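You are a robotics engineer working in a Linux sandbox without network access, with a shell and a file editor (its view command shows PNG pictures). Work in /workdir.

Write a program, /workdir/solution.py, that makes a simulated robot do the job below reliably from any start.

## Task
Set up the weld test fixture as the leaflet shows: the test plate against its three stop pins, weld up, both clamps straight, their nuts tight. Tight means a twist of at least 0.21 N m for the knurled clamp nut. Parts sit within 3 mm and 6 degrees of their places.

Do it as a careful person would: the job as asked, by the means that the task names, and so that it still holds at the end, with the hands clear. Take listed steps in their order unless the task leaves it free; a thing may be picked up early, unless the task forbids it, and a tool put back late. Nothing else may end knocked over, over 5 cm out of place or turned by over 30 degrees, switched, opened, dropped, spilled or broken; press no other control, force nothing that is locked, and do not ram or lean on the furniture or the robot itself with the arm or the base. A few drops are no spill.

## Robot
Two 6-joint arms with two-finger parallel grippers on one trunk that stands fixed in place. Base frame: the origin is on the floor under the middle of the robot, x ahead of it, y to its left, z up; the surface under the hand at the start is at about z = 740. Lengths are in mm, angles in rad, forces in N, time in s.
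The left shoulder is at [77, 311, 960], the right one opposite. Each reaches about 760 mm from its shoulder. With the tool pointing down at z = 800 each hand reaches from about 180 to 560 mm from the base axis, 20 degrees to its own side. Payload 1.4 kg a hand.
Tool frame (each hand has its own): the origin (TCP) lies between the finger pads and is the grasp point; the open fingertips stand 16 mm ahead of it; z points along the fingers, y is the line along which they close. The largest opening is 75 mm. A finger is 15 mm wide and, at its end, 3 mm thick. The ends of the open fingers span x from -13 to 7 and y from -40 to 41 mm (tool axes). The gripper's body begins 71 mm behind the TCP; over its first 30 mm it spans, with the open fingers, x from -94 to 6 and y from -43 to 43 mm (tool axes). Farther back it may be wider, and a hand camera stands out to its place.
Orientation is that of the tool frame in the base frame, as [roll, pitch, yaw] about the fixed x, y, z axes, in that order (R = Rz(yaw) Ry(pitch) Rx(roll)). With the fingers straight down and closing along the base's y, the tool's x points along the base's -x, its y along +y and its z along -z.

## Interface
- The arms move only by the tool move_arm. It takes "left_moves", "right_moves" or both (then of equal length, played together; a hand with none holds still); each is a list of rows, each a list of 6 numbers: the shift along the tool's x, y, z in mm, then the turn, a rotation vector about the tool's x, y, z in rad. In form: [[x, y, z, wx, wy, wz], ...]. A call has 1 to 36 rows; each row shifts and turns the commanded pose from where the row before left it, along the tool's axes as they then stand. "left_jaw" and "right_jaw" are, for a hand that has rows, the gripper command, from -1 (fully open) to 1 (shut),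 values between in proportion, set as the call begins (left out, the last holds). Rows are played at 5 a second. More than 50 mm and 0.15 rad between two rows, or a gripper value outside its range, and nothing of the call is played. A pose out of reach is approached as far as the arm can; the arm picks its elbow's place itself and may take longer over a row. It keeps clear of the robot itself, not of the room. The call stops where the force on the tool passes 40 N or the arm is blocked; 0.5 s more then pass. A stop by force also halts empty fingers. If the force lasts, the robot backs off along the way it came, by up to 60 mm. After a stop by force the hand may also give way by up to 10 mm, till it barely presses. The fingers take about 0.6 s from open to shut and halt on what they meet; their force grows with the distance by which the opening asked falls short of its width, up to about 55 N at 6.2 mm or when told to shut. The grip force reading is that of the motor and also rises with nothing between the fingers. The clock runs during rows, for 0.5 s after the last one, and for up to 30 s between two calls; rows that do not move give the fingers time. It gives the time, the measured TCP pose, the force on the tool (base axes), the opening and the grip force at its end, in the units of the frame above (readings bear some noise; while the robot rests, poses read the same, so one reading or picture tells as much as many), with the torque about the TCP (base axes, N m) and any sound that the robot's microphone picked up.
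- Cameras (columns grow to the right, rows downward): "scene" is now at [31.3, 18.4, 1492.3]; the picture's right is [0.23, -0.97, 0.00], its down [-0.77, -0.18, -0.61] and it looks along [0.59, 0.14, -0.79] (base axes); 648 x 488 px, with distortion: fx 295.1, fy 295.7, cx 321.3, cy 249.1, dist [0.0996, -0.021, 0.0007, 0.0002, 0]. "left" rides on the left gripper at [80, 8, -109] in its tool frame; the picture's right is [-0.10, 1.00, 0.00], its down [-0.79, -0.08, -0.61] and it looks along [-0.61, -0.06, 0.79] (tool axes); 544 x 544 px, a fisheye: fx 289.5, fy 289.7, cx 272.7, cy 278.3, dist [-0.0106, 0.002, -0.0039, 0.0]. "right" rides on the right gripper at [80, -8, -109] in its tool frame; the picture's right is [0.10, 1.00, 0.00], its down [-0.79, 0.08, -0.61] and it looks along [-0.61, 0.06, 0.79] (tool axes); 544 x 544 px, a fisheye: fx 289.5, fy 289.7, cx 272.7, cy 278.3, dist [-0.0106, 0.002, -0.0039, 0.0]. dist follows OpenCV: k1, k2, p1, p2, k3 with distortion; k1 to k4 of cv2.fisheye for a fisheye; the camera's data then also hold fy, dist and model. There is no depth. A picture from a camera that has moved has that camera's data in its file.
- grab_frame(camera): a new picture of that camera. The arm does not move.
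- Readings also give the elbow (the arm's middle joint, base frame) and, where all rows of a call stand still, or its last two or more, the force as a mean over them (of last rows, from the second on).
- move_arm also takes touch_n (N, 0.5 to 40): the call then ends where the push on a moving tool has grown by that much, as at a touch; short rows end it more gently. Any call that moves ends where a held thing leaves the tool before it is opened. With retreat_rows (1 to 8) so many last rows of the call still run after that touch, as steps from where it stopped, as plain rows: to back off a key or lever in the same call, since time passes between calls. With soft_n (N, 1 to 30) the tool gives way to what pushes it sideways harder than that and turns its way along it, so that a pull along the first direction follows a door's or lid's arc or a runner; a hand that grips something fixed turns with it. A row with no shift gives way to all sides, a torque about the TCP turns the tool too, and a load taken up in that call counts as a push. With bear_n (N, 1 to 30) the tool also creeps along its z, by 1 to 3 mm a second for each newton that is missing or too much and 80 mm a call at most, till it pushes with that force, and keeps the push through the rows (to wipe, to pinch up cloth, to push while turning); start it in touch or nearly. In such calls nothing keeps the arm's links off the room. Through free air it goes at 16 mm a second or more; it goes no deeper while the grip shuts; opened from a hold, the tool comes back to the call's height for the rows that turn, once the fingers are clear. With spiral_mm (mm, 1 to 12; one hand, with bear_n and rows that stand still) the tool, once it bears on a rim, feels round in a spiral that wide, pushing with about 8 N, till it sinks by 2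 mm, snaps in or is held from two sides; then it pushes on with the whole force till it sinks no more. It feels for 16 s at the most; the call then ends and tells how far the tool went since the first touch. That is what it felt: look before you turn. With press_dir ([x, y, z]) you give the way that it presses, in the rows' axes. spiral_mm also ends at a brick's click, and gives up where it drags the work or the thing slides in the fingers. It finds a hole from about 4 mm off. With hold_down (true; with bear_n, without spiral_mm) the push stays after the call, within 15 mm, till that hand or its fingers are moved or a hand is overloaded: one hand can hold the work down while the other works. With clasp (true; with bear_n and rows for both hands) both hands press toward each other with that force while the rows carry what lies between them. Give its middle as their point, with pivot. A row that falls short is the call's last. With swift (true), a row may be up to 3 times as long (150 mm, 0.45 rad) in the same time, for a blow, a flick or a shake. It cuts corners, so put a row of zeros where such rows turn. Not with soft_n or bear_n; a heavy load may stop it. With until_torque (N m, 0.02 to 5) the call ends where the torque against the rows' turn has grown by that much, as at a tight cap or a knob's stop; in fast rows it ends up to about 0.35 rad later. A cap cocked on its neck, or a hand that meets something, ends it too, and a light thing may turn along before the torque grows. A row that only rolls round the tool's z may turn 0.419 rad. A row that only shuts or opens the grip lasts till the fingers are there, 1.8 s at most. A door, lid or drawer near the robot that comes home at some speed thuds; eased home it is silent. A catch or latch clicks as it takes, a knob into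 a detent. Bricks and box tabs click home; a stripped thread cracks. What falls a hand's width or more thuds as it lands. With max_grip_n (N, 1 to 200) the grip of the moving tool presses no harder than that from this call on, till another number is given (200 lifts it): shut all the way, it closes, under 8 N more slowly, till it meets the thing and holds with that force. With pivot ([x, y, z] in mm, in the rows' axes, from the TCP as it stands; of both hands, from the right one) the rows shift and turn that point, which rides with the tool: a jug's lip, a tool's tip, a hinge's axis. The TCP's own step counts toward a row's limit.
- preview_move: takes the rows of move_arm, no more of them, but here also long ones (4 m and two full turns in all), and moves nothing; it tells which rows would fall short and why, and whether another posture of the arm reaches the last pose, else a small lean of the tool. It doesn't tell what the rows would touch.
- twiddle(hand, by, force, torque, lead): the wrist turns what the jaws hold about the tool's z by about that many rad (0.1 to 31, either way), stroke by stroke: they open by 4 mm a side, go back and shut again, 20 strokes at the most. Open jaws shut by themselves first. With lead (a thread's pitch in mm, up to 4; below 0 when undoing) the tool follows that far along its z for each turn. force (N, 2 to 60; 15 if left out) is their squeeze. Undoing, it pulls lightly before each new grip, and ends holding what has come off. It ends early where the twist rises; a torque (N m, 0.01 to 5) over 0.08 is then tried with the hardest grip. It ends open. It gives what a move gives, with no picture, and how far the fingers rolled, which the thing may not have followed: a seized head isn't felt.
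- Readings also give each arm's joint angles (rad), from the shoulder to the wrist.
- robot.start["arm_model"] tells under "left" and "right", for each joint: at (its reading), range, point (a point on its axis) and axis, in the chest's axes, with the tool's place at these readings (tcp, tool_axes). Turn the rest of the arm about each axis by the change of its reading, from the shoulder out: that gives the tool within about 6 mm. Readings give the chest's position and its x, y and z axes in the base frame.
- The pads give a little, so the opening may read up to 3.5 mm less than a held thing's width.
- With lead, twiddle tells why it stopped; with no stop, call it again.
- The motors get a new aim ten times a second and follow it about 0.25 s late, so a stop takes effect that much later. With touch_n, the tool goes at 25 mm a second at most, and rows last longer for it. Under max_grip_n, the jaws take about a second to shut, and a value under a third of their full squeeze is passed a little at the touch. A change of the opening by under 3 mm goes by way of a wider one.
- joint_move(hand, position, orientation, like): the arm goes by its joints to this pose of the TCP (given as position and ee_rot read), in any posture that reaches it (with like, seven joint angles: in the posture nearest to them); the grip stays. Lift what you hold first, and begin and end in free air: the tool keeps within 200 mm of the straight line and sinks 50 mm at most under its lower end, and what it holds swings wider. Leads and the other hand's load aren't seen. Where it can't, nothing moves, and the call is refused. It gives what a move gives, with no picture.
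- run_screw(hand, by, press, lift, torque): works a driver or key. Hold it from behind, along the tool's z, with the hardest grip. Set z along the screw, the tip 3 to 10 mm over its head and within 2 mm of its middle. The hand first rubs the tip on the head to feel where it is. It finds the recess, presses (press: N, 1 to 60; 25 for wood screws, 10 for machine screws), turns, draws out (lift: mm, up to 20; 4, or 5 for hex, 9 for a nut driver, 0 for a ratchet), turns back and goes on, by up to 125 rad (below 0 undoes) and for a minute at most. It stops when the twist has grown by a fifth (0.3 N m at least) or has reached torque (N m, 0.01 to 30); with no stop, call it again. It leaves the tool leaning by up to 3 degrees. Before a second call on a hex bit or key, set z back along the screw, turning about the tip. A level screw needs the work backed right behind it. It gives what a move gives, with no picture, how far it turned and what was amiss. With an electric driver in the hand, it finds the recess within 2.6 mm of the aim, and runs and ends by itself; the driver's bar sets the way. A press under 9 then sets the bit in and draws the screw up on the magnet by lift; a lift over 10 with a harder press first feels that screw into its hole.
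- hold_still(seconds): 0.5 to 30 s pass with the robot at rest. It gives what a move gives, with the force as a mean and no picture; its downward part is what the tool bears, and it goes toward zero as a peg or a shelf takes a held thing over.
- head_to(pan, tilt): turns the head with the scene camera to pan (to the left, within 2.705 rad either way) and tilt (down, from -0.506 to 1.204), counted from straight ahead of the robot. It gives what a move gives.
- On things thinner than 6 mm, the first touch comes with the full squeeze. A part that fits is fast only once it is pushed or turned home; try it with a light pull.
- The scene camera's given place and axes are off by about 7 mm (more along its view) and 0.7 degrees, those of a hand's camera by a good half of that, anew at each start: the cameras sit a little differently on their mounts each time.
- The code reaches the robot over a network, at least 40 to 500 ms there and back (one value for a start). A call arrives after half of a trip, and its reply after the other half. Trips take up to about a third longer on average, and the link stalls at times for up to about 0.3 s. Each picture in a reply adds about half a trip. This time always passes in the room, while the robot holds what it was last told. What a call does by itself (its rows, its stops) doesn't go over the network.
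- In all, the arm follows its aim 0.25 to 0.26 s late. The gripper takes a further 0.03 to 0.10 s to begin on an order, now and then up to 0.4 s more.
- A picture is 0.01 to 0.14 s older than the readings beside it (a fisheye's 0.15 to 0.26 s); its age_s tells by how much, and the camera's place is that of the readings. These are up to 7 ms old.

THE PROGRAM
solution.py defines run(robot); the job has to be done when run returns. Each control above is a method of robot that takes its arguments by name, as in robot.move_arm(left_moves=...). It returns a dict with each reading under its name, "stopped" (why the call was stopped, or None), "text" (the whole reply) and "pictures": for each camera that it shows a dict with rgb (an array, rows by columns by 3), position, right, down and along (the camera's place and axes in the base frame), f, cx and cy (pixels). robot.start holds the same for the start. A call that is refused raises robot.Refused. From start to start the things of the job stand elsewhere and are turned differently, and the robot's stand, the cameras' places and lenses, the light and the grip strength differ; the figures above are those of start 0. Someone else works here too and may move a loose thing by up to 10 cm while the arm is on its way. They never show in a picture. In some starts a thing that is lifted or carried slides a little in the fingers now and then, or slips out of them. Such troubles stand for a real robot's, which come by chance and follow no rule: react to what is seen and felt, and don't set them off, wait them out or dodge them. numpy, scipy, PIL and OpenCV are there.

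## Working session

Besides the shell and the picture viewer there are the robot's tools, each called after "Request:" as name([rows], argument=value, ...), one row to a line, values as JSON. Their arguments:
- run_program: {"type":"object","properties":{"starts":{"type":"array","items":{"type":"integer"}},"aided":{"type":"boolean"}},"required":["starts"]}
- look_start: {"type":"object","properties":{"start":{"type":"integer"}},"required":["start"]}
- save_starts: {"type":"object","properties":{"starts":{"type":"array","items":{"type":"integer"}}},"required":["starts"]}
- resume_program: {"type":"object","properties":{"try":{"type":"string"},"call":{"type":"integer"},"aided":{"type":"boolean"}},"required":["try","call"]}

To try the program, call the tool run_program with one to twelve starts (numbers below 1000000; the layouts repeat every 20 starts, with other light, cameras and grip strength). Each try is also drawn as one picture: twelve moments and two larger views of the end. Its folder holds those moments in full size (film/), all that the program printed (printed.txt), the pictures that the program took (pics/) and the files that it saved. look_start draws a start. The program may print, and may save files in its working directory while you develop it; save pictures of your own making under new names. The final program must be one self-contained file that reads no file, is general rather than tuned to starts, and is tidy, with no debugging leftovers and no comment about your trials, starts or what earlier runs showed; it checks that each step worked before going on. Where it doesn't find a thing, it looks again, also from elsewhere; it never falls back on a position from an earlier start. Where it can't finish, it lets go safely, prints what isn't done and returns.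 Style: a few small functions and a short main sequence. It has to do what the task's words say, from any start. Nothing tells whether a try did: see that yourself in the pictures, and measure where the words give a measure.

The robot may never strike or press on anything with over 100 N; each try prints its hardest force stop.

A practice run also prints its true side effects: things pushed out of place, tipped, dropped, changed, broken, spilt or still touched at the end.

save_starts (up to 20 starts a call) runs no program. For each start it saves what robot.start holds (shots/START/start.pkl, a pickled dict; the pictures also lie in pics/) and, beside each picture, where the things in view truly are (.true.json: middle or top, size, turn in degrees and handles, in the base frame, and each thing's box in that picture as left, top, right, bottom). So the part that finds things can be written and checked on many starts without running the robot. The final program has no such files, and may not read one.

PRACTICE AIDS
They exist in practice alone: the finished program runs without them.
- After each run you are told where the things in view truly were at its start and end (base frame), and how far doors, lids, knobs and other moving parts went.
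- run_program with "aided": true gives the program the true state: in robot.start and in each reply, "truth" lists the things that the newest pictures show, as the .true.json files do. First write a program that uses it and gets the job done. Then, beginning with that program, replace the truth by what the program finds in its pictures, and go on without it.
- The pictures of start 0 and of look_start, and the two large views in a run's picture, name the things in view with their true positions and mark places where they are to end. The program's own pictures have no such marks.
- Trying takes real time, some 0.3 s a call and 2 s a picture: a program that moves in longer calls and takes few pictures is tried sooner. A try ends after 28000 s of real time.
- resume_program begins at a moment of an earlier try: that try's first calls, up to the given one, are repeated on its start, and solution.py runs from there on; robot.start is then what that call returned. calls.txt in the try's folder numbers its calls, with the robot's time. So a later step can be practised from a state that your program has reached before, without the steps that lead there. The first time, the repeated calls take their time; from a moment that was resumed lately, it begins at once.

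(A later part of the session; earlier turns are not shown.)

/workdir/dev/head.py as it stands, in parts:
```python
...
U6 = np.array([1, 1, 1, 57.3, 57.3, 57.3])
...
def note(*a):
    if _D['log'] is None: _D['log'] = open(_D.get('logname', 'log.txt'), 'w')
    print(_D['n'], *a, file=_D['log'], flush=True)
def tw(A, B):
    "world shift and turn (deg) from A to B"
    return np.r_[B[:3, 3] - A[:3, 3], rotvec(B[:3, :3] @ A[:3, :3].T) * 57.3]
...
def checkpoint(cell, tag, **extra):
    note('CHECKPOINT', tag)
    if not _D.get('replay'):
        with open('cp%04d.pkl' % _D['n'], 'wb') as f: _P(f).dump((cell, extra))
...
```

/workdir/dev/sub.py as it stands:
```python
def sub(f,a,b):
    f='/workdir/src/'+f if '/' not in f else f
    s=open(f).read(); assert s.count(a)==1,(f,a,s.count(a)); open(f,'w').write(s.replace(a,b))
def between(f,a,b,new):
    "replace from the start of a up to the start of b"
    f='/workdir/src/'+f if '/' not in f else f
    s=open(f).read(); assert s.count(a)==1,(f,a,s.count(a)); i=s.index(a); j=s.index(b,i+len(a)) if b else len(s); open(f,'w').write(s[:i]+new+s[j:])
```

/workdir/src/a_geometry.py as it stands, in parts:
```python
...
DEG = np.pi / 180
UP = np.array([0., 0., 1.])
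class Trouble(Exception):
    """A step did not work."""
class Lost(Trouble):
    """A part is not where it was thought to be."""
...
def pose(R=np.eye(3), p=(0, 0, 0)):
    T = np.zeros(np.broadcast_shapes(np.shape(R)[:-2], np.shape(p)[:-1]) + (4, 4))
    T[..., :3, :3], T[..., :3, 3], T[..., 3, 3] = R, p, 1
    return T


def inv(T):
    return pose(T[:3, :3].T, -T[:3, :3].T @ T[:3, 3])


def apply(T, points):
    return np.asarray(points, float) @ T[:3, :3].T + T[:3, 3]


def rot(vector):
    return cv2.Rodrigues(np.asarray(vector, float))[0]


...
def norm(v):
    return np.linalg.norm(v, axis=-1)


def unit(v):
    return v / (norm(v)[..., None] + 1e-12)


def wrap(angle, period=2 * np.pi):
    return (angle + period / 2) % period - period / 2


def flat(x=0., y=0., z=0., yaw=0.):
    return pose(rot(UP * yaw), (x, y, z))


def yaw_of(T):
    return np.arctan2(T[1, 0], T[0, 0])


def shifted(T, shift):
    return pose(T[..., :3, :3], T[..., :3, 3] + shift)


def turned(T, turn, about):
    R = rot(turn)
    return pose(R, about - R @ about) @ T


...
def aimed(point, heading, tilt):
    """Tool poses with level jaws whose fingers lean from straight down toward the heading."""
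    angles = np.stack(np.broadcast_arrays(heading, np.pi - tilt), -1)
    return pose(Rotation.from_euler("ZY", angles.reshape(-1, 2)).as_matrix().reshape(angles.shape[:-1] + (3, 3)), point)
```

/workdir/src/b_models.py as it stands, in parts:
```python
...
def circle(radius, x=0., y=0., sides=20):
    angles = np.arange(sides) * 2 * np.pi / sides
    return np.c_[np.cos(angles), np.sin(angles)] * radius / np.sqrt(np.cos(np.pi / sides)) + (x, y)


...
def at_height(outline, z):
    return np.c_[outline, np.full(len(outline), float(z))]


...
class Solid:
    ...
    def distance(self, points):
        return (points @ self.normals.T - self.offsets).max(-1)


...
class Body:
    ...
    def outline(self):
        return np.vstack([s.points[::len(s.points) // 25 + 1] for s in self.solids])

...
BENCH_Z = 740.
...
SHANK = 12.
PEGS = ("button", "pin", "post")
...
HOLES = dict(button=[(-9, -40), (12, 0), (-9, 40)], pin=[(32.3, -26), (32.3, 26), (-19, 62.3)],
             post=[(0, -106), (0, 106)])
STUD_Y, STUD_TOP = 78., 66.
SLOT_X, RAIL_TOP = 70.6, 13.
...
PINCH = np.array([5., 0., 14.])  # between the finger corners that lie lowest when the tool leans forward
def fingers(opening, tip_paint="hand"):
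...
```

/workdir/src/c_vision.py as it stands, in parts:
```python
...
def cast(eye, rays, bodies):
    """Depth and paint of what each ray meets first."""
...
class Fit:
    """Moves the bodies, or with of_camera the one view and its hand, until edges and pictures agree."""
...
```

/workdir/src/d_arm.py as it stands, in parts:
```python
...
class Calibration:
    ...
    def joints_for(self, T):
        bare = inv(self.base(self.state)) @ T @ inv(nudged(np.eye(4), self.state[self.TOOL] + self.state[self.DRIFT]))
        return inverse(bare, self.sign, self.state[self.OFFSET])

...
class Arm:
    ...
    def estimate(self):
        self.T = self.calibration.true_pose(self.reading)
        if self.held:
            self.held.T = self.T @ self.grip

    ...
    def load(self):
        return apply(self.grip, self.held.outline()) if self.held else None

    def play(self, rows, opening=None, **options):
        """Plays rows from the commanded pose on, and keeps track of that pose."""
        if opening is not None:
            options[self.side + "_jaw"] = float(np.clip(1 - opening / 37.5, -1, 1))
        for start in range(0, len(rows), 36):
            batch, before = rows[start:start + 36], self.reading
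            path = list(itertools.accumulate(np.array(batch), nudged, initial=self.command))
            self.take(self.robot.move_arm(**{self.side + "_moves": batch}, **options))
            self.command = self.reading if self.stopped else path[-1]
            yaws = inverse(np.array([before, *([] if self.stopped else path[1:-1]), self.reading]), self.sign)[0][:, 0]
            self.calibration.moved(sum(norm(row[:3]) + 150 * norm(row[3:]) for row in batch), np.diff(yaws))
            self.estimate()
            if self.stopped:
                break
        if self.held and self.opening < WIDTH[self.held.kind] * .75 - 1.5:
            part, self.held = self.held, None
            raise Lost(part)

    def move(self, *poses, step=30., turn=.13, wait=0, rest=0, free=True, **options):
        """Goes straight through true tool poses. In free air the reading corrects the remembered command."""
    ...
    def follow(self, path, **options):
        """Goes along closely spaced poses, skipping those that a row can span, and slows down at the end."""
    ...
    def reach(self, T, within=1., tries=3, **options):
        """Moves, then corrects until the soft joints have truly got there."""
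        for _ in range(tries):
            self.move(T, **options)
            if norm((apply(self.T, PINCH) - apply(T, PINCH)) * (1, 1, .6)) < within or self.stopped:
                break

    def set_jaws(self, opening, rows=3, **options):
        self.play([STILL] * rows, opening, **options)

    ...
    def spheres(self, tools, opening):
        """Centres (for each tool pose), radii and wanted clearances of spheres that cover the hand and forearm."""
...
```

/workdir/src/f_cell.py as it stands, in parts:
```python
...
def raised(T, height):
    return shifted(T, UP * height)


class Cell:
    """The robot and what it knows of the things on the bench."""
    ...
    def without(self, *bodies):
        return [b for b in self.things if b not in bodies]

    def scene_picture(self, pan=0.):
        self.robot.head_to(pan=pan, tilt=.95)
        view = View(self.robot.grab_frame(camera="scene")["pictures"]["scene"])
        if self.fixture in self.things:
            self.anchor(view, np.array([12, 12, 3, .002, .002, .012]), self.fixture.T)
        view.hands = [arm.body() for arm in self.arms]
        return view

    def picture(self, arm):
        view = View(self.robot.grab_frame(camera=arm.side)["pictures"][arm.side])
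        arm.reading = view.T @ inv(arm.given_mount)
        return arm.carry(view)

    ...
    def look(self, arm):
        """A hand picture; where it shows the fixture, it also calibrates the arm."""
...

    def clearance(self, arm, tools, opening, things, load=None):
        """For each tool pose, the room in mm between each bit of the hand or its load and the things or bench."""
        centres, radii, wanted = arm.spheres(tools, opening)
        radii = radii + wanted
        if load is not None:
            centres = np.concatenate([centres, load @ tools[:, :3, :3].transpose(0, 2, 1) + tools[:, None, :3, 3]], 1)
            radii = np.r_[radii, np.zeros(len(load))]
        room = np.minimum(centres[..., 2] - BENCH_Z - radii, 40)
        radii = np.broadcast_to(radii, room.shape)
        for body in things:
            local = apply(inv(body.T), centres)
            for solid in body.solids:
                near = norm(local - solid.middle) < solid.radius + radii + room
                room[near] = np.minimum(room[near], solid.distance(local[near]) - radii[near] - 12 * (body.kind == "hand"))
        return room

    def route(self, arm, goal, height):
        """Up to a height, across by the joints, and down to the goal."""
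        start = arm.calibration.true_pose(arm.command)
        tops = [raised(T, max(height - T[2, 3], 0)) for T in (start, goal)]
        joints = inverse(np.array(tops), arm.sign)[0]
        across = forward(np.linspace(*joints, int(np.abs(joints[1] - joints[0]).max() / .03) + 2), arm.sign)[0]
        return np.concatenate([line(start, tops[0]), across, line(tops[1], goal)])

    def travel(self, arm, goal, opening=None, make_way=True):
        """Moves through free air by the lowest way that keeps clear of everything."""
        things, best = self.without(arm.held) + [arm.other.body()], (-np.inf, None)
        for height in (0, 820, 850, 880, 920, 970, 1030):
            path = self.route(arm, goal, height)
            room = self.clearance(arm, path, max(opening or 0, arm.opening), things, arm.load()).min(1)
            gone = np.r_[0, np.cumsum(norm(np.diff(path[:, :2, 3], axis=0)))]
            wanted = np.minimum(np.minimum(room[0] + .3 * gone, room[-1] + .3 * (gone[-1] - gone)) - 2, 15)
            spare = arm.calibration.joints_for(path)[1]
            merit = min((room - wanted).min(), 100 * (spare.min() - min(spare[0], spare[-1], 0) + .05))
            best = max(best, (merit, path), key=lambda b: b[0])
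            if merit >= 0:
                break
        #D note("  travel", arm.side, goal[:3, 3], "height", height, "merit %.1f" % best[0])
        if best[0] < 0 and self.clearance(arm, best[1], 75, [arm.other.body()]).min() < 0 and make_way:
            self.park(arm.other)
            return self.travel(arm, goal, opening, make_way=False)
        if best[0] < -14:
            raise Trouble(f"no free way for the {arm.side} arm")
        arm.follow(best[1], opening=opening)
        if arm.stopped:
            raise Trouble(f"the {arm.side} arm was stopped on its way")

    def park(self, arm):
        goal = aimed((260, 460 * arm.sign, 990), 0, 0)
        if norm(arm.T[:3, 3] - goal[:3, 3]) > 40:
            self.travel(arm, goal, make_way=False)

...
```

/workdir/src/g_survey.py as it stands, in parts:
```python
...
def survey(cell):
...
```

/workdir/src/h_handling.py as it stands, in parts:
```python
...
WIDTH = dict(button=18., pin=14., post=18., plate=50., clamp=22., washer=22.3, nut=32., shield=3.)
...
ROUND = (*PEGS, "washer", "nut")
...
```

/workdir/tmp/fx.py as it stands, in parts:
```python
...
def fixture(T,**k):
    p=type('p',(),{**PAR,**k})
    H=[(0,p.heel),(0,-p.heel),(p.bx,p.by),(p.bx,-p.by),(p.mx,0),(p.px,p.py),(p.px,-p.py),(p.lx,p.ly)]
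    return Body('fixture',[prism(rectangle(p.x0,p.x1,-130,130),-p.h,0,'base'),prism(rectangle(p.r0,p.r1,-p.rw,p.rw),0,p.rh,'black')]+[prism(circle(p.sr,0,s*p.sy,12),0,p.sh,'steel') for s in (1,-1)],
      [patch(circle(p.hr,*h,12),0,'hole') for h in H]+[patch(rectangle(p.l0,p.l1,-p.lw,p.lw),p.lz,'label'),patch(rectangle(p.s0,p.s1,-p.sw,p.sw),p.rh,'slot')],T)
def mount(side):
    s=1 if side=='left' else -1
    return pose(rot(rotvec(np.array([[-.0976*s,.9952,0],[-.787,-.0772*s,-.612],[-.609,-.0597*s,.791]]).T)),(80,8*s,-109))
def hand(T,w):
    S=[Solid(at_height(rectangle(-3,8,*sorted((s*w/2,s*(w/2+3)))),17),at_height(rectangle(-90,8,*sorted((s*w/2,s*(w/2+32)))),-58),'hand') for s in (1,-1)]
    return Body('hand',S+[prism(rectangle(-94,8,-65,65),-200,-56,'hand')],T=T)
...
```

```bash
cd /workdir && nproc && free -g | head -2 && cat dev/sub.py && python3 - <<'E'
import sys; sys.path.insert(0,'dev')
from sub import *
f='src/f_cell.py'
between(f,'    def clearance(','    def route(','''    def clearance(self, arm, tools, opening, things, load=None, floor=BENCH_Z):
        """For each tool pose, the room in mm between each bit of the hand or its load and the things or bench."""
        centres, radii, wanted = arm.spheres(tools, opening)
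        radii = radii + wanted
        if load is not None:
            centres = np.concatenate([centres, load @ tools[:, :3, :3].transpose(0, 2, 1) + tools[:, None, :3, 3]], 1)
            radii = np.r_[radii, np.zeros(len(load))]
        room = np.minimum(centres[..., 2] - floor - radii, 25)
        radii = np.broadcast_to(radii, room.shape)
        for body in things:
            local = apply(inv(body.T), centres)
            for solid in body.solids:
                near = norm(local - solid.middle) < solid.radius + radii + room
                room[near] = np.minimum(room[near], solid.distance(local[near]) - radii[near] - 12 * (body.kind == "hand"))
        return room

''')
between(f,'    def travel(','    def park(','''    def travel(self, arm, goal, opening=None, make_way=True):
        """Moves by the lowest way that keeps clear of everything; the other arm makes way or is avoided."""
        things, best = self.without(arm.held) + ([] if make_way else [arm.other.body()]), (-np.inf, None)
        width = max(opening or 0, arm.opening)
        for height in (0, 810, 830, 855, 880, 920, 970, 1030):
            path = self.route(arm, goal, height)
            room = self.clearance(arm, path, width, things, arm.load()).min(1)
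            gone = np.r_[0, np.cumsum(norm(np.diff(path[:, :2, 3], axis=0)))]
            wanted = np.minimum(np.minimum(room[0] + .3 * gone, room[-1] + .3 * (gone[-1] - gone)) - 4, 15)
            spare = arm.calibration.joints_for(path)[1]
            merit = min((room - wanted).min(), 100 * (spare.min() - min(spare[0], spare[-1], 0) + .08))
            best = max(best, (merit, path), key=lambda b: b[0])
            if merit >= 0:
                break
        #D note("  travel", arm.side, goal[:3, 3], "top %.0f" % best[1][:, 2, 3].max(), "merit %.1f" % best[0])
        if best[0] < -14:
            raise Trouble(f"no free way for the {arm.side} arm")
        if make_way and self.clearance(arm, best[1], width, [arm.other.body()], arm.load(), floor=0).min() < 8:
            self.park(arm.other)
        arm.follow(best[1], opening=opening)
        if arm.stopped:
            raise Trouble(f"the {arm.side} arm was stopped on its way")

''')
f='src/d_arm.py'
sub(f,'''            if self.stopped:
                break
        if self.held''','''            if self.stopped:
                self.free_moves = 0
                break
        if self.held''')
E
grep -n "def travel" -A3 src/f_cell.py; grep -c "def park" src/f_cell.py; grep -c "def route" src/f_cell.py
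```

```text
2
               total        used        free      shared  buff/cache   available
Mem:               3           0           3           0           0           3
def sub(f,a,b):
    f='/workdir/src/'+f if '/' not in f else f
    s=open(f).read(); assert s.count(a)==1,(f,a,s.count(a)); open(f,'w').write(s.replace(a,b))
def between(f,a,b,new):
    "replace from the start of a up to the start of b"
    f='/workdir/src/'+f if '/' not in f else f
    s=open(f).read(); assert s.count(a)==1,(f,a,s.count(a)); i=s.index(a); j=s.index(b,i+len(a)) if b else len(s); open(f,'w').write(s[:i]+new+s[j:])
84:    def travel(self, arm, goal, opening=None, make_way=True):
85-        """Moves by the lowest way that keeps clear of everything; the other arm makes way or is avoided."""
86-        things, best = self.without(arm.held) + ([] if make_way else [arm.other.body()]), (-np.inf, None)
87-        width = max(opening or 0, arm.opening)
1
1
```

```bash
cd /workdir && mkdir -p old && mv src/h_handling.py src/i_steps.py old/ && cat > src/h_planning.py <<'E'
# ---------------------------------------------------------------- choosing grips

YAWS = np.array([flat(yaw=a * DEG) for a in range(-180, 180, 6)])
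SETBACKS = dict(plate=(0, 10), clamp=(0, 16))
HARD = 30.  # effort from which a pose counts as out of reach


def pinching(point, heading, tilt):
    """Tool poses that pinch a point with the finger corners that lie lowest."""
    corner = np.multiply.outer(np.clip(1.4 + 6 * np.sin(tilt), -2, PINCH[0]), (1, 0, 0)) + PINCH * UP
    return aimed(point, heading, tilt) @ pose(p=-corner)


def grid(*axes):
    return np.array(list(itertools.product(*axes)), float).T


def holds(part, setbacks, askew=(0,)):
    """Tool poses in the part's frame that grip it, and how much each is disliked."""
    middle, is_round = part.solids[0].middle[2], part.kind in ROUND
    setback, skew, heading, pitch = grid(setbacks, askew, (0,) if is_round else (0, np.pi), np.arange(-180, 180, 3) * DEG)
    height = middle - min(2, middle / 4) * np.sign(np.cos(pitch))
    tools = pinching(np.c_[-setback * np.cos(heading), 0 * height, height], heading + skew * DEG, pitch)
    return tools, setback / 40 + (skew / 12) ** 2


def effort(cell, arm, tools, opening, things):
    """How awkward each tool pose is, by the joints' limits and the room around the hand."""
    shape, tools = tools.shape[:-2], tools.reshape(-1, 4, 4)
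    q, spare = arm.calibration.joints_for(tools)
    spare = np.minimum(spare, arm.calibration.joints_for(raised(tools, 50))[1] + .05)
    cost = (np.maximum(.2 - spare, 0) / .13) ** 2 + .15 * q[:, 5] ** 2 + (np.arccos(-.999 * tools[:, 2, 2]) - .55) ** 2
    reached = (spare > -.06) & (tools[:, 2, 2] < -.1)
    for some in np.array_split(np.flatnonzero(reached), reached.sum() // 500 + 1) if reached.any() else ():
        room = cell.clearance(arm, tools[some], opening, things)
        cost[some] += np.maximum(-room.min(1), 0) ** 2 + .2 * np.exp(-np.maximum(room, 0) / 3).sum(1)
    return np.where(reached, cost, np.inf).reshape(shape)


def gap(points, things):
    return min(solid.distance(apply(inv(body.T), points)).min() for body in things for solid in body.solids)


def open_width(part):
    return min(WIDTH[part.kind] * 1.2 + 13, 75)


def stopovers(part, things):
    """Poses (rest by yaw) on a free spot of the bench where a part can be gripped anew by either hand."""
    spot = max(grid(range(300, 480, 20), range(-120, 121, 20), [BENCH_Z]).T,
               key=lambda p: min(gap(p + 5 * UP, things), 85) - .25 * norm(p[:2] - (400, 0)))
    rests = [pose(rot((0, a * np.pi / 2, 0))) for a in range(4 if part.kind in ROUND and part.T[2, 2] < .7 else 1)]
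    return np.array([shifted(YAWS[::2] @ rest, spot - UP * apply(rest, part.outline())[:, 2].min()) for rest in rests])


def plan(cell, part, goals, dislike):
    """The next leg of the easiest way to one of the goals: arm, hold, first and last pose, and whether it is the last leg."""
    things, (tools, own) = cell.without(part), holds(part, SETBACKS.get(part.kind, (0,)))

    def efforts(poses, opening):  # by arm, pose and hold
        return np.array([effort(cell, arm, poses[:, None] @ tools, opening, things) for arm in cell.arms])

    starts = np.array([T for T in part.T @ YAWS if abs(T[2, 1]) < .06] if part.kind in ROUND else [part.T])
    take, put = efforts(starts, open_width(part)) + own, efforts(goals, WIDTH[part.kind] + 7) + np.reshape(dislike, (-1, 1))
    if take.min() > 8 and part.kind in SETBACKS and part.T[2, 3] < BENCH_Z + 15 and take.min() > HARD:
        return None
    ends, onward = goals, put
    if (take.min(1) + put.min(1)).min() > 6:
        stops = stopovers(part, things)
        ends, via = np.concatenate([goals, *stops]), efforts(np.concatenate(stops), open_width(part))
        if part.kind in PEGS:
            via[:, :stops.shape[1]] = np.inf  # a peg does not stand on its shank
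        for _ in range(3):
            rest = (via + own + onward.min(1)[:, None]).min((0, 2)).reshape(stops.shape[:2]) + 2
            if part.kind in ROUND:
                rest[::2] = rest[::2].min(1, keepdims=True)
            onward = np.concatenate([put, via + rest.reshape(-1, 1)], 1)
    total = take.min(1) + onward.min(1)
    arm, hold = np.unravel_index(total.argmin(), total.shape)
    start, end = take[arm, :, hold].argmin(), onward[arm, :, hold].argmin()
    #D note("  plan", part.kind, cell.arms[arm].side, "take %.1f on %.1f" % (take[arm, start, hold], onward[arm, end, hold]), "direct %.1f" % (take.min(1) + put.min(1)).min(), "from", ht(starts[start] @ tools[hold]), "to", ht(ends[end] @ tools[hold]), end < len(goals))
    if total.min() > 2 * HARD:
        raise Trouble(f"no grip brings the {part.kind} to its place")
    return cell.arms[arm], tools[hold], starts[start], ends[end], end < len(goals)


def watch(cell, worker, part):
    """Brings the other hand's camera to where it sees the part across the worker's own line of sight."""
    helper, points, things = worker.other, apply(part.T, part.outline()), cell.without(part)
    target, hands = points.mean(0), [worker.body(raised(worker.T, h)) for h in (0, -50, 50)]
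    own_sight = unit(target - apply(worker.T, worker.mount[:3, 3]))

    def worth(T):
        eye = apply(T, helper.mount[:3, 3])
        seen = cast(eye, unit(points - eye), things + [hands[0], helper.body(T)])[0] > norm(points - eye) - 1
        return seen.mean() * min(norm(np.cross(own_sight, unit(target - eye))), .85) / norm(target - eye)

    bearing, dip, distance, turn, tilt = grid(np.arange(16, 101, 14) * -helper.sign * DEG, (.5, .75), (230, 290, 360),
                                              (0, .4 * helper.sign), (1.15, 1.35))
    tools = aimed(target - aimed((0, 0, 0), bearing, np.pi / 2 - dip)[:, :3, 2] * distance[:, None], bearing + turn, tilt - dip)
    tools = np.concatenate([[helper.T], tools @ pose(p=-helper.mount[:3, 3])])
    fine = (helper.calibration.joints_for(tools)[1] > .03) & (cell.clearance(helper, tools, 75, things + hands).min(1) > 15)
    best = max(np.flatnonzero(fine), key=lambda i: worth(tools[i]) * (1.25 if i == 0 else 1), default=0)
    #D note("  watch", best, fine.sum(), "%.2f" % (worth(tools[best]) * 250))
    if best:
        cell.travel(helper, tools[best], 75, make_way=False)


E
cat > src/i_handling.py <<'E'
# ---------------------------------------------------------------- handling parts

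def refit(cell, views, bodies, spread, rise=0.):
    """Fits resting bodies, as one, to pictures; they keep their poses where that fails."""
    before, last = [body.T for body in bodies], bodies[-1]
    turn = 0 if last.kind in ROUND else spread / 70
    fit = Fit(views, bodies, cell.things, np.array([spread, spread, rise, 0, 0, turn]), frame=pose(p=last.T[:3, 3]))
    #D note("  refit", last.kind, "%.2f/%d" % (fit.share, fit.count), fit.change * U6, last.T[:3, 3])
    if fit.share < .5:
        for body, T in zip(bodies, before):
            body.T = T
    return fit.share >= .5


def measure(cell, arm, spread):
    """Fits the held part to pictures from both hands, which tells how it sits in the fingers."""
    views, part = [cell.look(arm.other), cell.look(arm)], arm.held
    best, start = (.45, part.T), part.T
    for scale in (spread, 5):
        part.T = start
        fit = Fit(views, [part], cell.things, scale * np.array([1, .7, 1, .005, .02, .005]), frame=arm.T @ pose(p=PINCH))
        #D note("  measure", part.kind, scale, "%.2f/%d" % (fit.share, fit.count), tw(start, part.T))
        if fit.share > best[0]:
            best = fit.share + .1, part.T
        if fit.share > .65:
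            break
    arm.grip = inv(arm.T) @ best[1]
    arm.estimate()


def grip(cell, arm, part, hold):
    """Comes down on a resting part, looking on the way, and shuts the jaws on it."""
    opening, top = open_width(part), apply(part.T, part.outline())[:, 2].max()
    clear = top - apply(part.T @ hold, PINCH)[2] + 9
    for height, spread in ((65, 7), (clear, 2.5)):
        cell.travel(arm, raised(part.T @ hold, height), opening)
        views = [cell.look(arm)]
        group = [b for b in cell.things if b.holder is part.holder] + [part.holder] if part.holder else [part]
        if not refit(cell, views, group, spread, 1.2) or (part.holder and not refit(cell, views, [part], 1.5)):
            raise Lost(part)
    tool = part.T @ hold
    arm.move(raised(tool, clear), raised(tool, 4), step=8, rest=1)
    arm.reach(tool, 1., 3, free=False)
    #D note("  at grasp", tw(tool, arm.T), arm.force)
    arm.set_jaws(0)
    #D note("  closed", tw(tool, arm.T), arm.force, arm.opening)
    if arm.opening < WIDTH[part.kind] - 4.5:
        raise Lost(part)
    arm.held, arm.grip, part.holder = part, inv(arm.T) @ part.T, None


def lift(arm, height):
    arm.move(raised(arm.T, height), step=4, free=False)


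def let_go(arm, room=8.):
    arm.held = None
    arm.set_jaws(min(arm.opening + 1.5 + room, 75))
    arm.move(raised(arm.T, 35), step=8, free=False)


def set_down(cell, arm, goal):
    """Lowers the held part until it rests, and lets go of it."""
    part = arm.held
    arm.move(raised(goal, 5) @ inv(arm.grip), step=6, rest=1)
    arm.move(raised(goal, -2) @ inv(arm.grip), step=2, free=False)
    #D note("  set down", tw(goal, part.T), arm.force)
    let_go(arm)
    part.T = goal


def drag_nearer(cell, part):
    """Turns and slides a long part that no hand can grip squarely, so that it points at the nearer arm."""
    arm, things = cell.arms[int(part.T[1, 3] < 0)], cell.without(part)
    tools, dislike = holds(part, np.array([0, .35, .7]) * part.solids[0].radius, range(-30, 31, 6))
    cost = effort(cell, arm, part.T @ tools, 75, things) + dislike
    #D note("  drag", cost.min(), ht(tools[cost.argmin()]))
    if cost.min() > HARD:
        raise Trouble(f"the {part.kind} is out of reach")
    grip(cell, arm, part, tools[cost.argmin()])
    outward = unit((part.T[:3, 3] - (60, 300 * arm.sign, 0)) * (1, 1, 0))
    turn = wrap(np.arctan2(outward[1], outward[0]) - np.arctan2(arm.T[1, 2], arm.T[0, 2]))
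    goal = turned(part.T, UP * np.clip(turn, -.8, .8), part.T[:3, 3])
    goal = max((shifted(goal, -outward * pull) for pull in (45, 30, 15, 0)), key=lambda T: min(gap(apply(T, part.outline()), things), 35))
    arm.move(raised(goal, 1) @ inv(arm.grip), step=6, turn=.08, free=False)
    let_go(arm, 20)


def bring(cell, part, goals, dislike=0.):
    """Picks the part up in a hold that reaches one of the goals; gives the arm and that goal."""
    for _ in range(6):
        leg = plan(cell, part, goals, dislike)
        if not leg:
            drag_nearer(cell, part)
            continue
        arm, hold, part.T, end, last = leg
        grip(cell, arm, part, hold)
        lift(arm, 18)
        if last:
            return arm, end
        cell.travel(arm, raised(end, 15) @ inv(arm.grip))
        set_down(cell, arm, end)
    raise Trouble(f"the {part.kind} could not be brought within reach")


def hover(cell, arm, goal, height):
    """Holds the part over its goal, in view of both hands."""
    cell.travel(arm, raised(goal, height + 6) @ inv(arm.grip))
    watch(cell, arm, arm.held)
    measure(cell, arm, 1.5)


def mate(cell, arm, goal, entry):
    """Fits the held part into its hole or over its stud, which it meets at a height over the goal, and pushes it home."""
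    part = arm.held
    hover(cell, arm, goal, entry + 4)
    for offset in [(0, 0)] * 3 + list(circle(1.3, sides=5)) + list(circle(2.3, sides=7)):
        arm.move(raised(goal, entry + 4) @ inv(arm.grip), step=5, rest=1)
        measure(cell, arm, .7)
        aim = shifted(goal, (*offset, 0))
        #D note("  hover", tw(aim, part.T), arm.force)
        arm.move(raised(aim, entry - 6) @ inv(arm.grip), step=2.5, free=False)
        #D note("  down", tw(aim, part.T), arm.force)
        if part.T[2, 3] - goal[2, 3] < entry - 1.7:
            arm.move(raised(goal, -2) @ inv(arm.grip), step=3, free=False)
            #D note("  home", tw(goal, part.T), arm.force)
            if part.T[2, 3] - goal[2, 3] < 4:
                let_go(arm)
                part.T = goal
                return
        lift(arm, goal[2, 3] + entry + 3 - part.T[2, 3])
    raise Trouble(f"the {part.kind} does not go in")


def inspect(cell, arm, part, spread=2., rise=0.):
    """Fits a part that rests on the fixture to pictures from both hands."""
    if not refit(cell, [cell.look(arm.other), cell.look(arm)], [part], spread, rise):
        raise Lost(part)


NOSE = np.array([-3.6, 0., 15.4])  # the edge of the shut fingertips that leads when the tool leans forward


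def push(cell, part, point, bearing, distance, slant=0.):
    """Pushes with shut fingertips on a side of the part, at a point in its frame, and looks where it went."""
    way, start = flat(yaw=bearing)[:3, 0], apply(part.T, point)
    off, tilt = grid(np.arange(-60, 61, 6) * DEG, np.arange(45, 76, 3) * DEG)
    tools = aimed(-np.outer(2.65 * np.abs(np.sin(off)), way), bearing + off, tilt) @ pose(p=-NOSE)
    cost = np.array([sum(effort(cell, arm, shifted(tools, start + way * s), 0, cell.things if s < 0 else cell.without(part))
                         for s in (-6, distance)) + off ** 2 for arm in cell.arms])
    if cost.min() > 2 * HARD:
        raise Trouble(f"the {part.kind} cannot be pushed into place")
    arm, tool = cell.arms[cost.min(1).argmin()], tools[cost.min(0).argmin()]
    #D note("  push", part.kind, arm.side, "%.1f mm cost %.1f" % (distance, cost.min()), ht(tool))
    cell.travel(arm, shifted(tool, start - 7 * way + 20 * UP), 0)
    watch(cell, arm, part)
    cell.look(arm)
    arm.move(shifted(tool, start - 5 * way), step=6, rest=1)
    arm.move(shifted(tool, start), shifted(tool, start + distance * apply(flat(yaw=bearing), (1, slant, 0))), step=1.5, free=False)
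    #D note("  pushed", tw(shifted(tool, start), arm.T), arm.force); cell.picture(arm.other)
    gone = np.clip((arm.T[:3, 3] - tool[:3, 3] - start) @ way, 0, distance)
    arm.move(shifted(tool, start - 5 * way), shifted(tool, start - 15 * way + 35 * UP), step=6, free=False)
    return arm, gone


E
cat > src/j_steps.py <<'E'
# ---------------------------------------------------------------- the leaflet's steps

def offset_from(part, seat):
    """The part's shift along the seat's axes, and its turn from the seat."""
    return apply(inv(seat), part.T[:3, 3]), wrap(yaw_of(part.T) - yaw_of(seat), 2 * np.pi if part.kind == "clamp" else np.pi)


def set_peg(cell, part, seat):
    arm, goal = bring(cell, part, seat @ YAWS)
    mate(cell, arm, goal, SHANK)
    inspect(cell, arm, part, 1., 2.)


def set_plate(cell, part, seat):
    """Lays the plate on its buttons a little short of the pins, leaning it as far as reach demands, and pushes it home."""
    lean, turn, flip = grid(np.arange(0, 19, 3) * DEG, np.arange(-10, 11, 5) * DEG, (0, np.pi))
    goals = np.array([cell.fixture.T @ turned(flat(-3.5 - 30 * abs(t), -3 - 20 * abs(t), 14, np.pi / 2 + t + f), (0, -b, 0), (-18, 0, 14))
                      for b, t, f in zip(lean, turn, flip)])
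    arm, goal = bring(cell, part, goals, (lean / .15) ** 2 + (turn / .08) ** 2)
    #D note("  plate goal", tw(seat, goal))
    hover(cell, arm, goal, 12)
    set_down(cell, arm, goal)
    part.T = flat(*goal[:2, 3], seat[2, 3], yaw_of(seat) + offset_from(part, seat)[1])
    inspect(cell, arm, part, 4.)
    seat_plate(cell, part, seat)


def pin_gaps(cell, part):
    pins = apply(inv(part.T) @ cell.fixture.T, at_height(HOLES["pin"], 20))
    return part.solids[0].distance(pins) - WIDTH["pin"] / 2


def seat_plate(cell, part, seat):
    for attempt in range(8):
        gaps = pin_gaps(cell, part)
        #D note("  gaps", gaps, tw(seat, part.T))
        if attempt >= 2 and gaps.max() < .8:
            return
        if attempt == 0 or (attempt > 1 and gaps[:2].max() > gaps[2]):
            arm, _ = push(cell, part, (0, 25, 7), yaw_of(cell.fixture.T), gaps[:2].mean() + 3)
            part.T = seat @ flat(-gaps[2])
        else:
            arm, _ = push(cell, part, (-55, 17, 7), yaw_of(seat), gaps[2] + 5, slant=-.25)
            part.T = seat
        inspect(cell, arm, part, 3.)
    raise Trouble("the plate does not lie against its pins")


def set_clamp(cell, part, seat):
    turns = np.arange(-36, 37, 4) * DEG
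    arm, goal = bring(cell, part, np.array([seat @ flat(yaw=t) for t in turns]), np.abs(turns) * 4)
    mate(cell, arm, goal, STUD_TOP - 26)
    inspect(cell, arm, part, 3.)
    straighten(cell, part, seat)


def straighten(cell, part, seat):
    """Turns a clamp about its stud by pushing on whichever end stands out to the front."""
    extra = 0.
    for _ in range(8):
        turn = offset_from(part, seat)[1]
        #D note("  clamp", tw(seat, part.T))
        if abs(turn) < 2.5 * DEG:
            return
        front = -np.sign(seat[0, 1])
        lever = -32 if turn * front < 0 else 16
        wanted = abs(lever * turn)
        arm, gone = push(cell, part, (lever, 11 * front, 8), yaw_of(seat) + turn / 2 - front * np.pi / 2, .85 * wanted + extra)
        part.T = part.T @ flat(yaw=-turn * gone / wanted)
        inspect(cell, arm, part, 6.)
        extra = extra + .7 if offset_from(part, seat)[1] / turn > .5 else 0.
    raise Trouble("a clamp is not straight")


def set_washer(cell, part, seat):
    arm, goal = bring(cell, part, seat @ YAWS)
    mate(cell, arm, goal, STUD_TOP - 38)
    inspect(cell, arm, part, 1., 2.)


def stroke_range(cell, nut, arms):
    """The arm, tilt and first and last heading of the longest easy stroke around a nut."""
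    tilts, headings = np.arange(21, 66, 4) * DEG, np.arange(150, -151, -5) * DEG
    tools, best = pinching(apply(nut.T, (0, 0, 11)), headings, tilts[:, None]), (0, )
    for arm in arms:
        for tilt, costs in zip(tilts, effort(cell, arm, tools, 42, cell.without(nut))):
            for easy, run in itertools.groupby(range(len(headings)), lambda i: costs[i] < 3):
                run = list(run)
                if easy and len(run) - 12 * tilt > best[0] - 100:
                    best = 100 + len(run) - 12 * tilt, arm, tilt, headings[run[0]], headings[run[-1]]
    if not best[0]:
        raise Trouble("a nut is out of reach")
    return best[1:]


STEPS = [*((kind, set_peg, flat(*hole)) for kind in PEGS for hole in HOLES[kind]),
         ("plate", set_plate, flat(0, 0, 14, np.pi / 2)),
         *(("clamp", set_clamp, flat(0, side * STUD_Y, 26, -side * np.pi / 2)) for side in (1, -1)),
         *(("washer", set_washer, flat(0, side * STUD_Y, 38)) for side in (1, -1))]


def assemble(cell):
    for kind, step, seat in STEPS[len(cell.placed):]:
        part = next(b for b in cell.things if b.kind == kind and b not in cell.placed)
        #D note("STEP", kind, seat[:3, 3])
        step(cell, part, cell.fixture.T @ seat)
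        #D note("  RESULT", kind, tw(cell.fixture.T @ seat, part.T))
        cell.placed.append(part)
        #D checkpoint(cell, kind)


def run(robot):
    cell = Cell(robot)
    survey(cell)
    #D checkpoint(cell, "survey")
    assemble(cell)
E
cat >> dev/head.py <<'E'
def ht(T):
    "pinch point, heading and tilt of a tool pose"
    return '%s h%.0f t%.0f' % (apply(T, PINCH).round().astype(int), np.arctan2(T[1, 2], T[0, 2]) * 57.3, np.arccos(-.99999 * T[2, 2]) * 57.3)
E
time timeout 550 python3 dev/fake.py 0; grep -v "look\|find" tmp/fake.log | cut -c1-150 | tail -70
```

```text
0   travel left [629.  235.3 914.7] top 990 merit 10.0
0   measure pin 1.5 0.94/52 [ 0.  -0.  -0.1  0.1 -0.2  0. ]
0   measure pin 0.7 0.90/49 [ 0.1  0.1 -0.  -0.   0.   0. ]
0   hover [ 0.3 -0.3 15.9 -0.   0.1 -0.1] [0. 0. 0.]
0   down [-0.2  0.1  5.8  0.   0.  -0. ] [0. 0. 0.]
0   home [-0.2  0.1 -2.1  0.   0.  -0. ] [0. 0. 0.]
0   refit pin 0.98/61 [ 0.1 -0.3 -2.3  0.   0.  -0. ] [591.9 105.  759.7]
0   RESULT pin [ 0.1 -0.3 -2.3  0.   0.  54. ]
0 CHECKPOINT pin
0 STEP post [   0. -106.    0.]
0   plan post right take 0.1 on 0.3 direct 0.4 from [477 173 773] h52 t42 to [611 -63 773] h72 t42 True
0   travel right [473.8 168.3 851.7] top 855 merit 4.0
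0   refit post 0.99/48 [-0.7  0.2  0.   0.   0.   0. ] [476.6 173.  762. ]
0   travel right [473.2 168.5 810.8] top 852 merit 4.0
0   refit post 1.00/41 [ 0.2  0.3 -0.2 -0.  -0.   0. ] [476.9 173.3 761.8]
0   at grasp [ 0.1 -0.1 -0.   0.   0.  -0. ] [0. 0. 0.]
0   closed [ 0.1 -0.1 -0.   0.   0.  -0. ] [0. 0. 0.] 18.0
0   travel right [609.3 -68.4 808.7] top 880 merit -1.1
0   watch 53 38 0.51
0   travel left [516.8  17.7 889.5] top 915 merit 10.0
0   measure post 1.5 1.00/57 [-0.  -0.5  0.1  0.   0.  -0. ]
0   measure post 0.7 1.00/56 [ 0.   0.2 -0.   0.3 -0.1 -0. ]
0   hover [-0.1  0.3 15.9  0.3 -0.   0. ] [0. 0. 0.]
0   down [-0.1  0.1  5.8  0.   0.  -0. ] [0. 0. 0.]
0   home [-0.1  0.1 -2.2  0.   0.  -0. ] [0. 0. 0.]
0   refit post 0.99/69 [ 0.1 -0.5 -2.2 -0.   0.   0. ] [611.  -63.4 759.8]
0   RESULT post [ 0.1 -0.5 -2.2  0.   0.  72. ]
0 CHECKPOINT post
0 STEP post [  0. 106.   0.]
0   plan post left take 0.1 on 0.3 direct 0.4 from [496 210 773] h-14 t42 to [611 149 773] h-72 t42 True
0   travel left [490.3 211.8 851.7] top 889 merit 10.0
0   refit post 0.99/54 [-0.  -0.5 -0.2  0.  -0.   0. ] [495.7 210.  761.8]
0   travel left [490.3 211.4 810.5] top 852 merit 4.0
0   refit post 0.98/50 [ 0.2 -0.  -0.  -0.  -0.   0. ] [496.  210.  761.8]
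0   at grasp [-0.  -0.  -0.1 -0.   0.   0. ] [0. 0. 0.]
0   closed [-0.   0.  -0.1 -0.   0.   0. ] [0. 0. 0.] 18.0
0   travel left [609.  154.5 808.7] top 830 merit 4.0
0   watch 77 26 0.54
0   travel right [537.9  48.8 888.8] top 889 merit 6.8
0   measure post 1.5 1.00/56 [-0.2  0.2  0.2 -0.3 -0.1 -0. ]
0   measure post 0.7 1.00/56 [-0.  0. -0. -0.  0.  0.]
0   hover [-0.2 -0.5 15.9 -0.   0.  -0. ] [0. 0. 0.]
0   down [-0.  -0.   5.9 -0.   0.   0. ] [0. 0. 0.]
0   home [-0.  -0.  -2.1 -0.   0.   0. ] [0. 0. 0.]
0   refit post 1.00/69 [-0.  -0.  -2.2  0.   0.  -0. ] [610.7 149.1 759.8]
0   RESULT post [ -0.   -0.   -2.2  -0.    0.  -72. ]
0 CHECKPOINT post
0 STEP plate [ 0.  0. 14.]
0   drag 3.1894572621819086 [-42   0   5] h12 t48
0   travel left [689.9 334.4 822.6] top 823 merit 4.8
0   refit plate 0.97/113 [-0.2 -0.7 -0.1  0.   0.   0. ] [720.6 295.1 739.9]
0   travel left [689.6 333.7 777. ] top 823 merit 4.0
0   refit plate 0.95/111 [-0.1  0.2  0.1  0.   0.  -0.1] [720.5 295.3 740. ]
0   at grasp [-0.  -0.3 -0.1 -0.   0.  -0. ] [0. 0. 0.]
0   closed [-0.  -0.3 -0.1 -0.   0.  -0. ] [0. 0. 0.] 50.0
0   plan plate left take 0.9 on 1.7 direct 2.6 from [676 295 745] h-12 t45 to [606  40 783] h-81 t46 True
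0   travel left [669.4 296.7 823.8] top 824 merit 7.7
0   refit plate 0.98/128 [ 0.   0.   0.1 -0.  -0.   0. ] [675.6 295.4 741. ]
0   travel left [669.4 296.7 778.4] top 824 merit 4.0
0   refit plate 0.97/113 [ 0.1 -0.  -0.1  0.   0.   0. ] [675.7 295.3 740.9]
0   at grasp [-0.  -0.3 -0.1 -0.   0.  -0. ] [0. 0. 0.]
0   closed [-0.  -0.3 -0.1 -0.   0.  -0. ] [0. 0. 0.] 50.0
0   plate goal [ -3.7  -3.    2.3 -14.1  -0.  179.5]
0   travel left [604.1  46.4 813.9] top 880 merit -5.2
0   travel right [ 260. -460.  990.] top 990 merit 10.0
0   watch 53 42 0.49
0   travel right [510.8 -39.8 906.5] top 990 merit 10.0
0   measure plate 1.5 0.95/126 [-0.3 -0.1 -0.1  0.1  0.1 -0. ]
0   set down [-0. -0. -2.  0.  0. -0.] [0. 0. 0.]
0   refit plate 0.43/83 [-0.2  0.4 -0.   0.  -0.   7.2] [607.   40.5 776. ]Traceback (most recent call last):
  File "/workdir/dev/fake.py", line 34, in <module>
    _run(Fake())
    ~~~~^^^^^^^^
  File "<string>", line 1360, in run
  File "<string>", line 1350, in assemble
  File "<string>", line 1268, in set_plate
  File "<string>", line 1217, in inspect
Lost: the plate is not where it was

real	1m11.793s
user	2m8.387s
sys	0m2.315s
```

```bash
cd /workdir && python3 - <<'E'
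import sys; sys.path.insert(0,'dev')
from sub import *
sub('j_steps.py','STEPS = [*(','''def take_shield(cell, part, goals, dislike):
    """Shuts the wide-open jaws on one end of the shield, which turns it with its stand as far as reach demands."""
    arm, tools = cell.arms[int(part.T[1, 3] < 0)], pinching(SHIELD_GRIP, 0, np.arange(45, 79, 3) * DEG)
    flip, turn = grid((0, np.pi), np.arange(-45, 46, 2) * DEG)
    pivots = np.minimum(31 / np.tan(np.abs(turn)) - 75, 20)
    starts = np.array([flat(*part.T[:3, 3], yaw_of(part.T) + f) @ turned(np.eye(4), UP * t, np.array([x, 0, 0]))
                       for f, t, x in zip(flip, turn, pivots)])
    take = effort(cell, arm, starts[:, None] @ tools, 75, cell.without(part)) + (turn[:, None] / .22) ** 2
    put = effort(cell, arm, goals[:, None] @ tools, 18, cell.without(part)) + dislike[:, None]
    hold = np.argmin(take.min(0) + put.min(0))
    start = starts[take[:, hold].argmin()]
    #D note("  shield plan", take[:, hold].min(), put[:, hold].min(), "turn", turn[take[:, hold].argmin()] / DEG, ht(start @ tools[hold]), ht(goals[put[:, hold].argmin()] @ tools[hold]))
    if take[:, hold].min() + put[:, hold].min() > 2 * HARD:
        raise Trouble("the shield is out of reach")
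    grip(cell, arm, part, inv(part.T) @ start @ tools[hold])
    arm.grip = inv(tools[hold])
    #D cell.picture(arm); cell.scene_picture()
    lift(arm, 30)
    return arm, goals[put[:, hold].argmin()]


def set_shield(cell, part, seat):
    leans, axes = np.arange(0, 36, 2) * DEG, cell.fixture.T[:3, :3]
    mouth = apply(cell.fixture.T, (SLOT_X, 0, RAIL_TOP))
    upright = pose(seat[:3, :3], mouth)
    arm, goal = take_shield(cell, part, np.array([turned(upright, -axes[:, 1] * lean, mouth) for lean in leans]), leans * 12)
    #D note("  lean", tw(upright, goal))

    def held_at(x, y, z, dip):
        return shifted(goal, axes @ (x, y, z)) @ pose(rot((0, dip * DEG, 0))) @ inv(arm.grip)

    hover(cell, arm, goal, 12)
    arm.move(held_at(1.5, -4, 7, 1.5), step=5, rest=1)
    measure(cell, arm, 1.)
    for place in ((1.5, -4, -2, 1.5), (-2, 3, -3, 1.5), (-1.5, 2, -5, 1)):
        arm.move(held_at(*place), step=1.5, free=False)
        #D note("  shield", place, tw(goal, part.T), arm.force); measure(cell, arm, 1.); note("     seen", tw(goal, part.T))
    arm.held = None
    arm.set_jaws(18)
    #D cell.picture(arm); cell.picture(arm.other)
    turns, tilt = np.arange(0, 50, 2) * DEG, np.arccos(-arm.T[2, 2])
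    tools = pinching(apply(upright, SHIELD_GRIP) + axes[:, 0] * 5, yaw_of(seat) - turns, tilt + 0 * turns)
    cost = effort(cell, arm, tools, 18, cell.without(part)) + 8 * turns
    #D note("  upright", cost.min(), ht(tools[cost.argmin()]))
    arm.move(tools[cost.argmin()], step=2, turn=.02, free=False)
    #D note("  uprighted", tw(tools[cost.argmin()], arm.T), arm.force); cell.picture(arm); cell.picture(arm.other)
    part.T = seat
    let_go(arm, 15)
    inspect(cell, arm, part, 3., 5.)


SHIELD_GRIP = np.array([-58., 0., 58.])
STEPS = [*(''')
sub('h_planning.py','return min(WIDTH[part.kind] * 1.2 + 13, 75)','return 75 if part.kind == "shield" else WIDTH[part.kind] * 1.2 + 13')
E
cat > tmp/exp1.py <<'E'
def nut_test(cell):
    nut = next(b for b in cell.things if b.kind == "nut")
    seat = cell.fixture.T @ flat(0, -STUD_Y, STUD_TOP)
    arm, goal = bring(cell, nut, seat @ YAWS)
    hover(cell, arm, goal, 4)
    arm.move(raised(goal, 4) @ inv(arm.grip), step=5, rest=1)
    measure(cell, arm, .7)
    for z in (-3, -8):
        arm.move(raised(goal, z) @ inv(arm.grip), step=2, free=False)
        note("  nut down", z, tw(goal, nut.T), arm.force, arm.torque.round(2).tolist()); measure(cell, arm, .7); note("   seen", tw(goal, nut.T))
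    z = nut.T[2, 3] - goal[2, 3] - 2
    arm.move(raised(goal, z) @ flat(yaw=-.35) @ inv(arm.grip), step=2, turn=.08, free=False)
    note("  nut turned", z, tw(goal, nut.T), arm.force, arm.torque.round(2).tolist())
    let_go(arm)
    nut.T = raised(goal, z + 2)
    inspect(cell, arm, nut, 1., 3.)
    arm, tilt, h0, h1 = stroke_range(cell, nut, [arm])
    note("RANGE", tilt / DEG, h0 / DEG, h1 / DEG)
    hs = np.linspace(h0, h1, int((h0 - h1) / .125) + 2)
    cell.park(arm.other)
    total = 0
    cell.travel(arm, raised(pinching(apply(nut.T, (0, 0, 11)), h0, tilt), 25), 42)
    for k in range(24):
        arc = pinching(np.r_[seat[:2, 3], nut.T[2, 3] + 11], hs, tilt + 0 * hs)
        if k == 0: arm.move(arc[0], step=6, rest=1)
        arm.move(*arc[1:], opening=0, wait=3, free=False, max_grip_n=20)
        total += h0 - h1
        note("  stroke", k, "%.1f turns" % (total / 6.283), tw(arc[-1], arm.T), arm.force, arm.torque.round(2).tolist(), arm.opening)
        arm.move(*arc[-2::-1], opening=42, wait=2, free=False)
        note("    back", tw(arc[0], arm.T), arm.force, arm.torque.round(2).tolist(), arm.opening)
        if k % 2 == 0:
            refit(cell, [cell.look(arm)], [nut], .2, 2.)
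            note("    NUT", tw(seat, nut.T))
    arm.move(raised(arm.T, 40), step=8, max_grip_n=200)

def run(robot):
    cell = Cell(robot)
    survey(cell)
    checkpoint(cell, "survey")
    if abs(robot.start["head pan, tilt"][0] - PANS[0]) < 1e-3 or abs(robot.start["head pan, tilt"][0] - PANS[1]) < 1e-3:
        try: nut_test(cell)
        except Trouble: note(_tb.format_exc())
        checkpoint(cell, "nut")
        set_shield(cell, next(b for b in cell.things if b.kind == "shield"), cell.fixture.T @ flat(SLOT_X, 0, 0, np.pi / 2))
    else:
        assemble(cell)
E
python3 - <<'E' >> tmp/exp1.py
import pickle
print("PANS =",[pickle.load(open(f'/workdir/shots/{s}/start.pkl','rb'))["head pan, tilt"][0] for s in (0,2,9,13)])
E
tail -1 tmp/exp1.py; time timeout 550 python3 dev/fake.py 0 tmp/exp1.py; grep -v "look\|find" tmp/fake.log | cut -c1-150 | sed -n '20,50p;110,200p'
```

```text
PANS = [0.234, -0.037, -0.129, 0.061]
0   travel right [ 260. -460.  990.] top 990 merit 10.0
0 CHECKPOINT survey
0   plan nut right take 0.1 on 0.0 direct 0.1 from [ 443 -269  751] h6 t39 to [611 -35 839] h24 t39 True
0   travel right [ 437.8 -269.9  830. ] top 990 merit 10.0
0   refit nut 0.99/99 [ 0.5  0.5 -0.3  0.   0.  -0. ] [ 443.2 -268.8  739.7]
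0   travel right [ 438.3 -269.3  782.7] top 829 merit 4.0
0   refit nut 0.97/97 [ 0.8  0.1 -0.1  0.   0.  -0. ] [ 444.  -268.7  739.6]
0   at grasp [-0.3  0.1 -0.3  0.   0.1 -0. ] [0. 0. 0.]
0   closed [-0.3  0.1 -0.3  0.   0.1 -0. ] [0. 0. 0.] 32.0
0   travel right [606.1 -36.9 862.7] top 874 merit 0.7
0   watch 101 20 0.37
0   travel left [565.6  81.3 947.1] top 990 merit 4.0
0   measure nut 1.5 0.93/101 [-0.1 -0.1 -0.   0.   0.1 -0. ]
0   measure nut 0.7 0.99/103 [-0. -0.  0.  0.  0. -0.]
0   nut down -3 [-0.2  0.2 -3.3  0.   0.1  0. ] [0. 0. 0.] [0.0, 0.0, 0.0]
0   measure nut 0.7 0.98/105 [ 0.  0.  0.  0.  0. -0.]
0    seen [-0.5  0.7 -3.3  0.   0.1  0. ]
0   nut down -8 [-0.2  0.1 -8.3  0.   0.1  0. ] [0. 0. 0.] [0.0, 0.0, 0.0]
0   measure nut 0.7 0.99/98 [ 0.1  0.  -0.   0.  -0.  -0. ]
0    seen [ 0.1 -0.4 -8.3  0.   0.  -0.1]
0   nut turned -10.280239090929058 [ -0.2   0.2 -10.7   0.    0.1 -20. ] [0. 0. 0.] [0.0, 0.0, 0.0]
0   refit nut 0.97/150 [-0.4  0.3 -2.2 -0.  -0.   0. ] [610.5 -34.6 817.5]
0 RANGE 65.0 85.0 -35.0
0   travel left [260. 460. 990.] top 990 merit 4.0
0   travel right [609.6 -45.2 863.9] top 920 merit 4.0
0   stroke 0 0.3 turns [-0.2  0.1 -0.2  0.   0.   0. ] [0. 0. 0.] [0.0, 0.0, 0.0] 32.0
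0     back [-0.2  0.1 -0.3  0.   0.  -0. ] [0. 0. 0.] [0.0, 0.0, 0.0] 42.00000000000001
0   refit nut 0.98/97 [-0.5 -0.  -0.1  0.  -0.  -0. ] [610.  -34.7 817.4]
0     NUT [ -0.9   0.2 -10.6  -0.   -0.   24. ]
0   stroke 1 0.7 turns [-0.2 -0.  -0.4  0.1  0.1 -0. ] [0. 0. 0.] [0.0, 0.0, 0.0] 32.0
0     back [-0.2  0.1 -0.3  0.   0.  -0. ] [0. 0. 0.] [0.0, 0.0, 0.0] 42.00000000000001
0     back [-0.2  0.1 -0.3  0.   0.  -0. ] [0. 0. 0.] [0.0, 0.0, 0.0] 42.00000000000001
0   stroke 22 7.7 turns [-0.2  0.1 -0.2  0.   0.  -0. ] [0. 0. 0.] [0.0, 0.0, 0.0] 32.0
0     back [-0.2  0.1 -0.3  0.   0.  -0. ] [0. 0. 0.] [0.0, 0.0, 0.0] 42.00000000000001
0   refit nut 0.93/91 [-0.8  0.1  2.1  0.  -0.  -0. ] [610.1 -34.3 825.4]
0     NUT [-0.8  0.6 -2.6  0.   0.  24. ]
0   stroke 23 8.0 turns [-0.2  0.1 -0.3  0.   0.1 -0. ] [0. 0. 0.] [0.0, 0.0, 0.0] 32.0
0     back [-0.2  0.1 -0.3  0.   0.  -0. ] [0. 0. 0.] [0.0, 0.0, 0.0] 42.00000000000001
0 CHECKPOINT nut
0   shield plan 1.343265665632844 11.157541931214205 turn -11.0 [ 671 -291  806] h62 t69 [662 -15 830] h83 t70
0   travel right [ 666.3 -301.2  880.7] top 887 merit 10.0
0   refit shield 0.95/27 [-3.7 -0.2  0.1  0.   0.   0.4] [ 698.2 -241.5  748.1]
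0   travel right [ 663.1 -301.7  841.8] top 881 merit 4.0
0   refit shield 1.00/26 [ 0.3  0.6 -0.4  0.  -0.   0.1] [ 698.5 -240.9  747.7]
0   at grasp [-0.1  0.2 -0.3  0.   0.   0. ] [0. 0. 0.]
0   closed [-0.1  0.2 -0.3  0.   0.   0. ] [0. 0. 0.] 0.0Traceback (most recent call last):
  File "/workdir/dev/fake.py", line 34, in <module>
    _run(Fake())
    ~~~~^^^^^^^^
  File "<string>", line 1512, in run
  File "<string>", line 1365, in set_shield
  File "<string>", line 1357, in take_shield
  File "<string>", line 1132, in lift
  File "<string>", line 620, in move
  File "<string>", line 614, in play
Lost: the shield is not where it was

real	0m33.691s
user	1m1.111s
sys	0m1.329s
```

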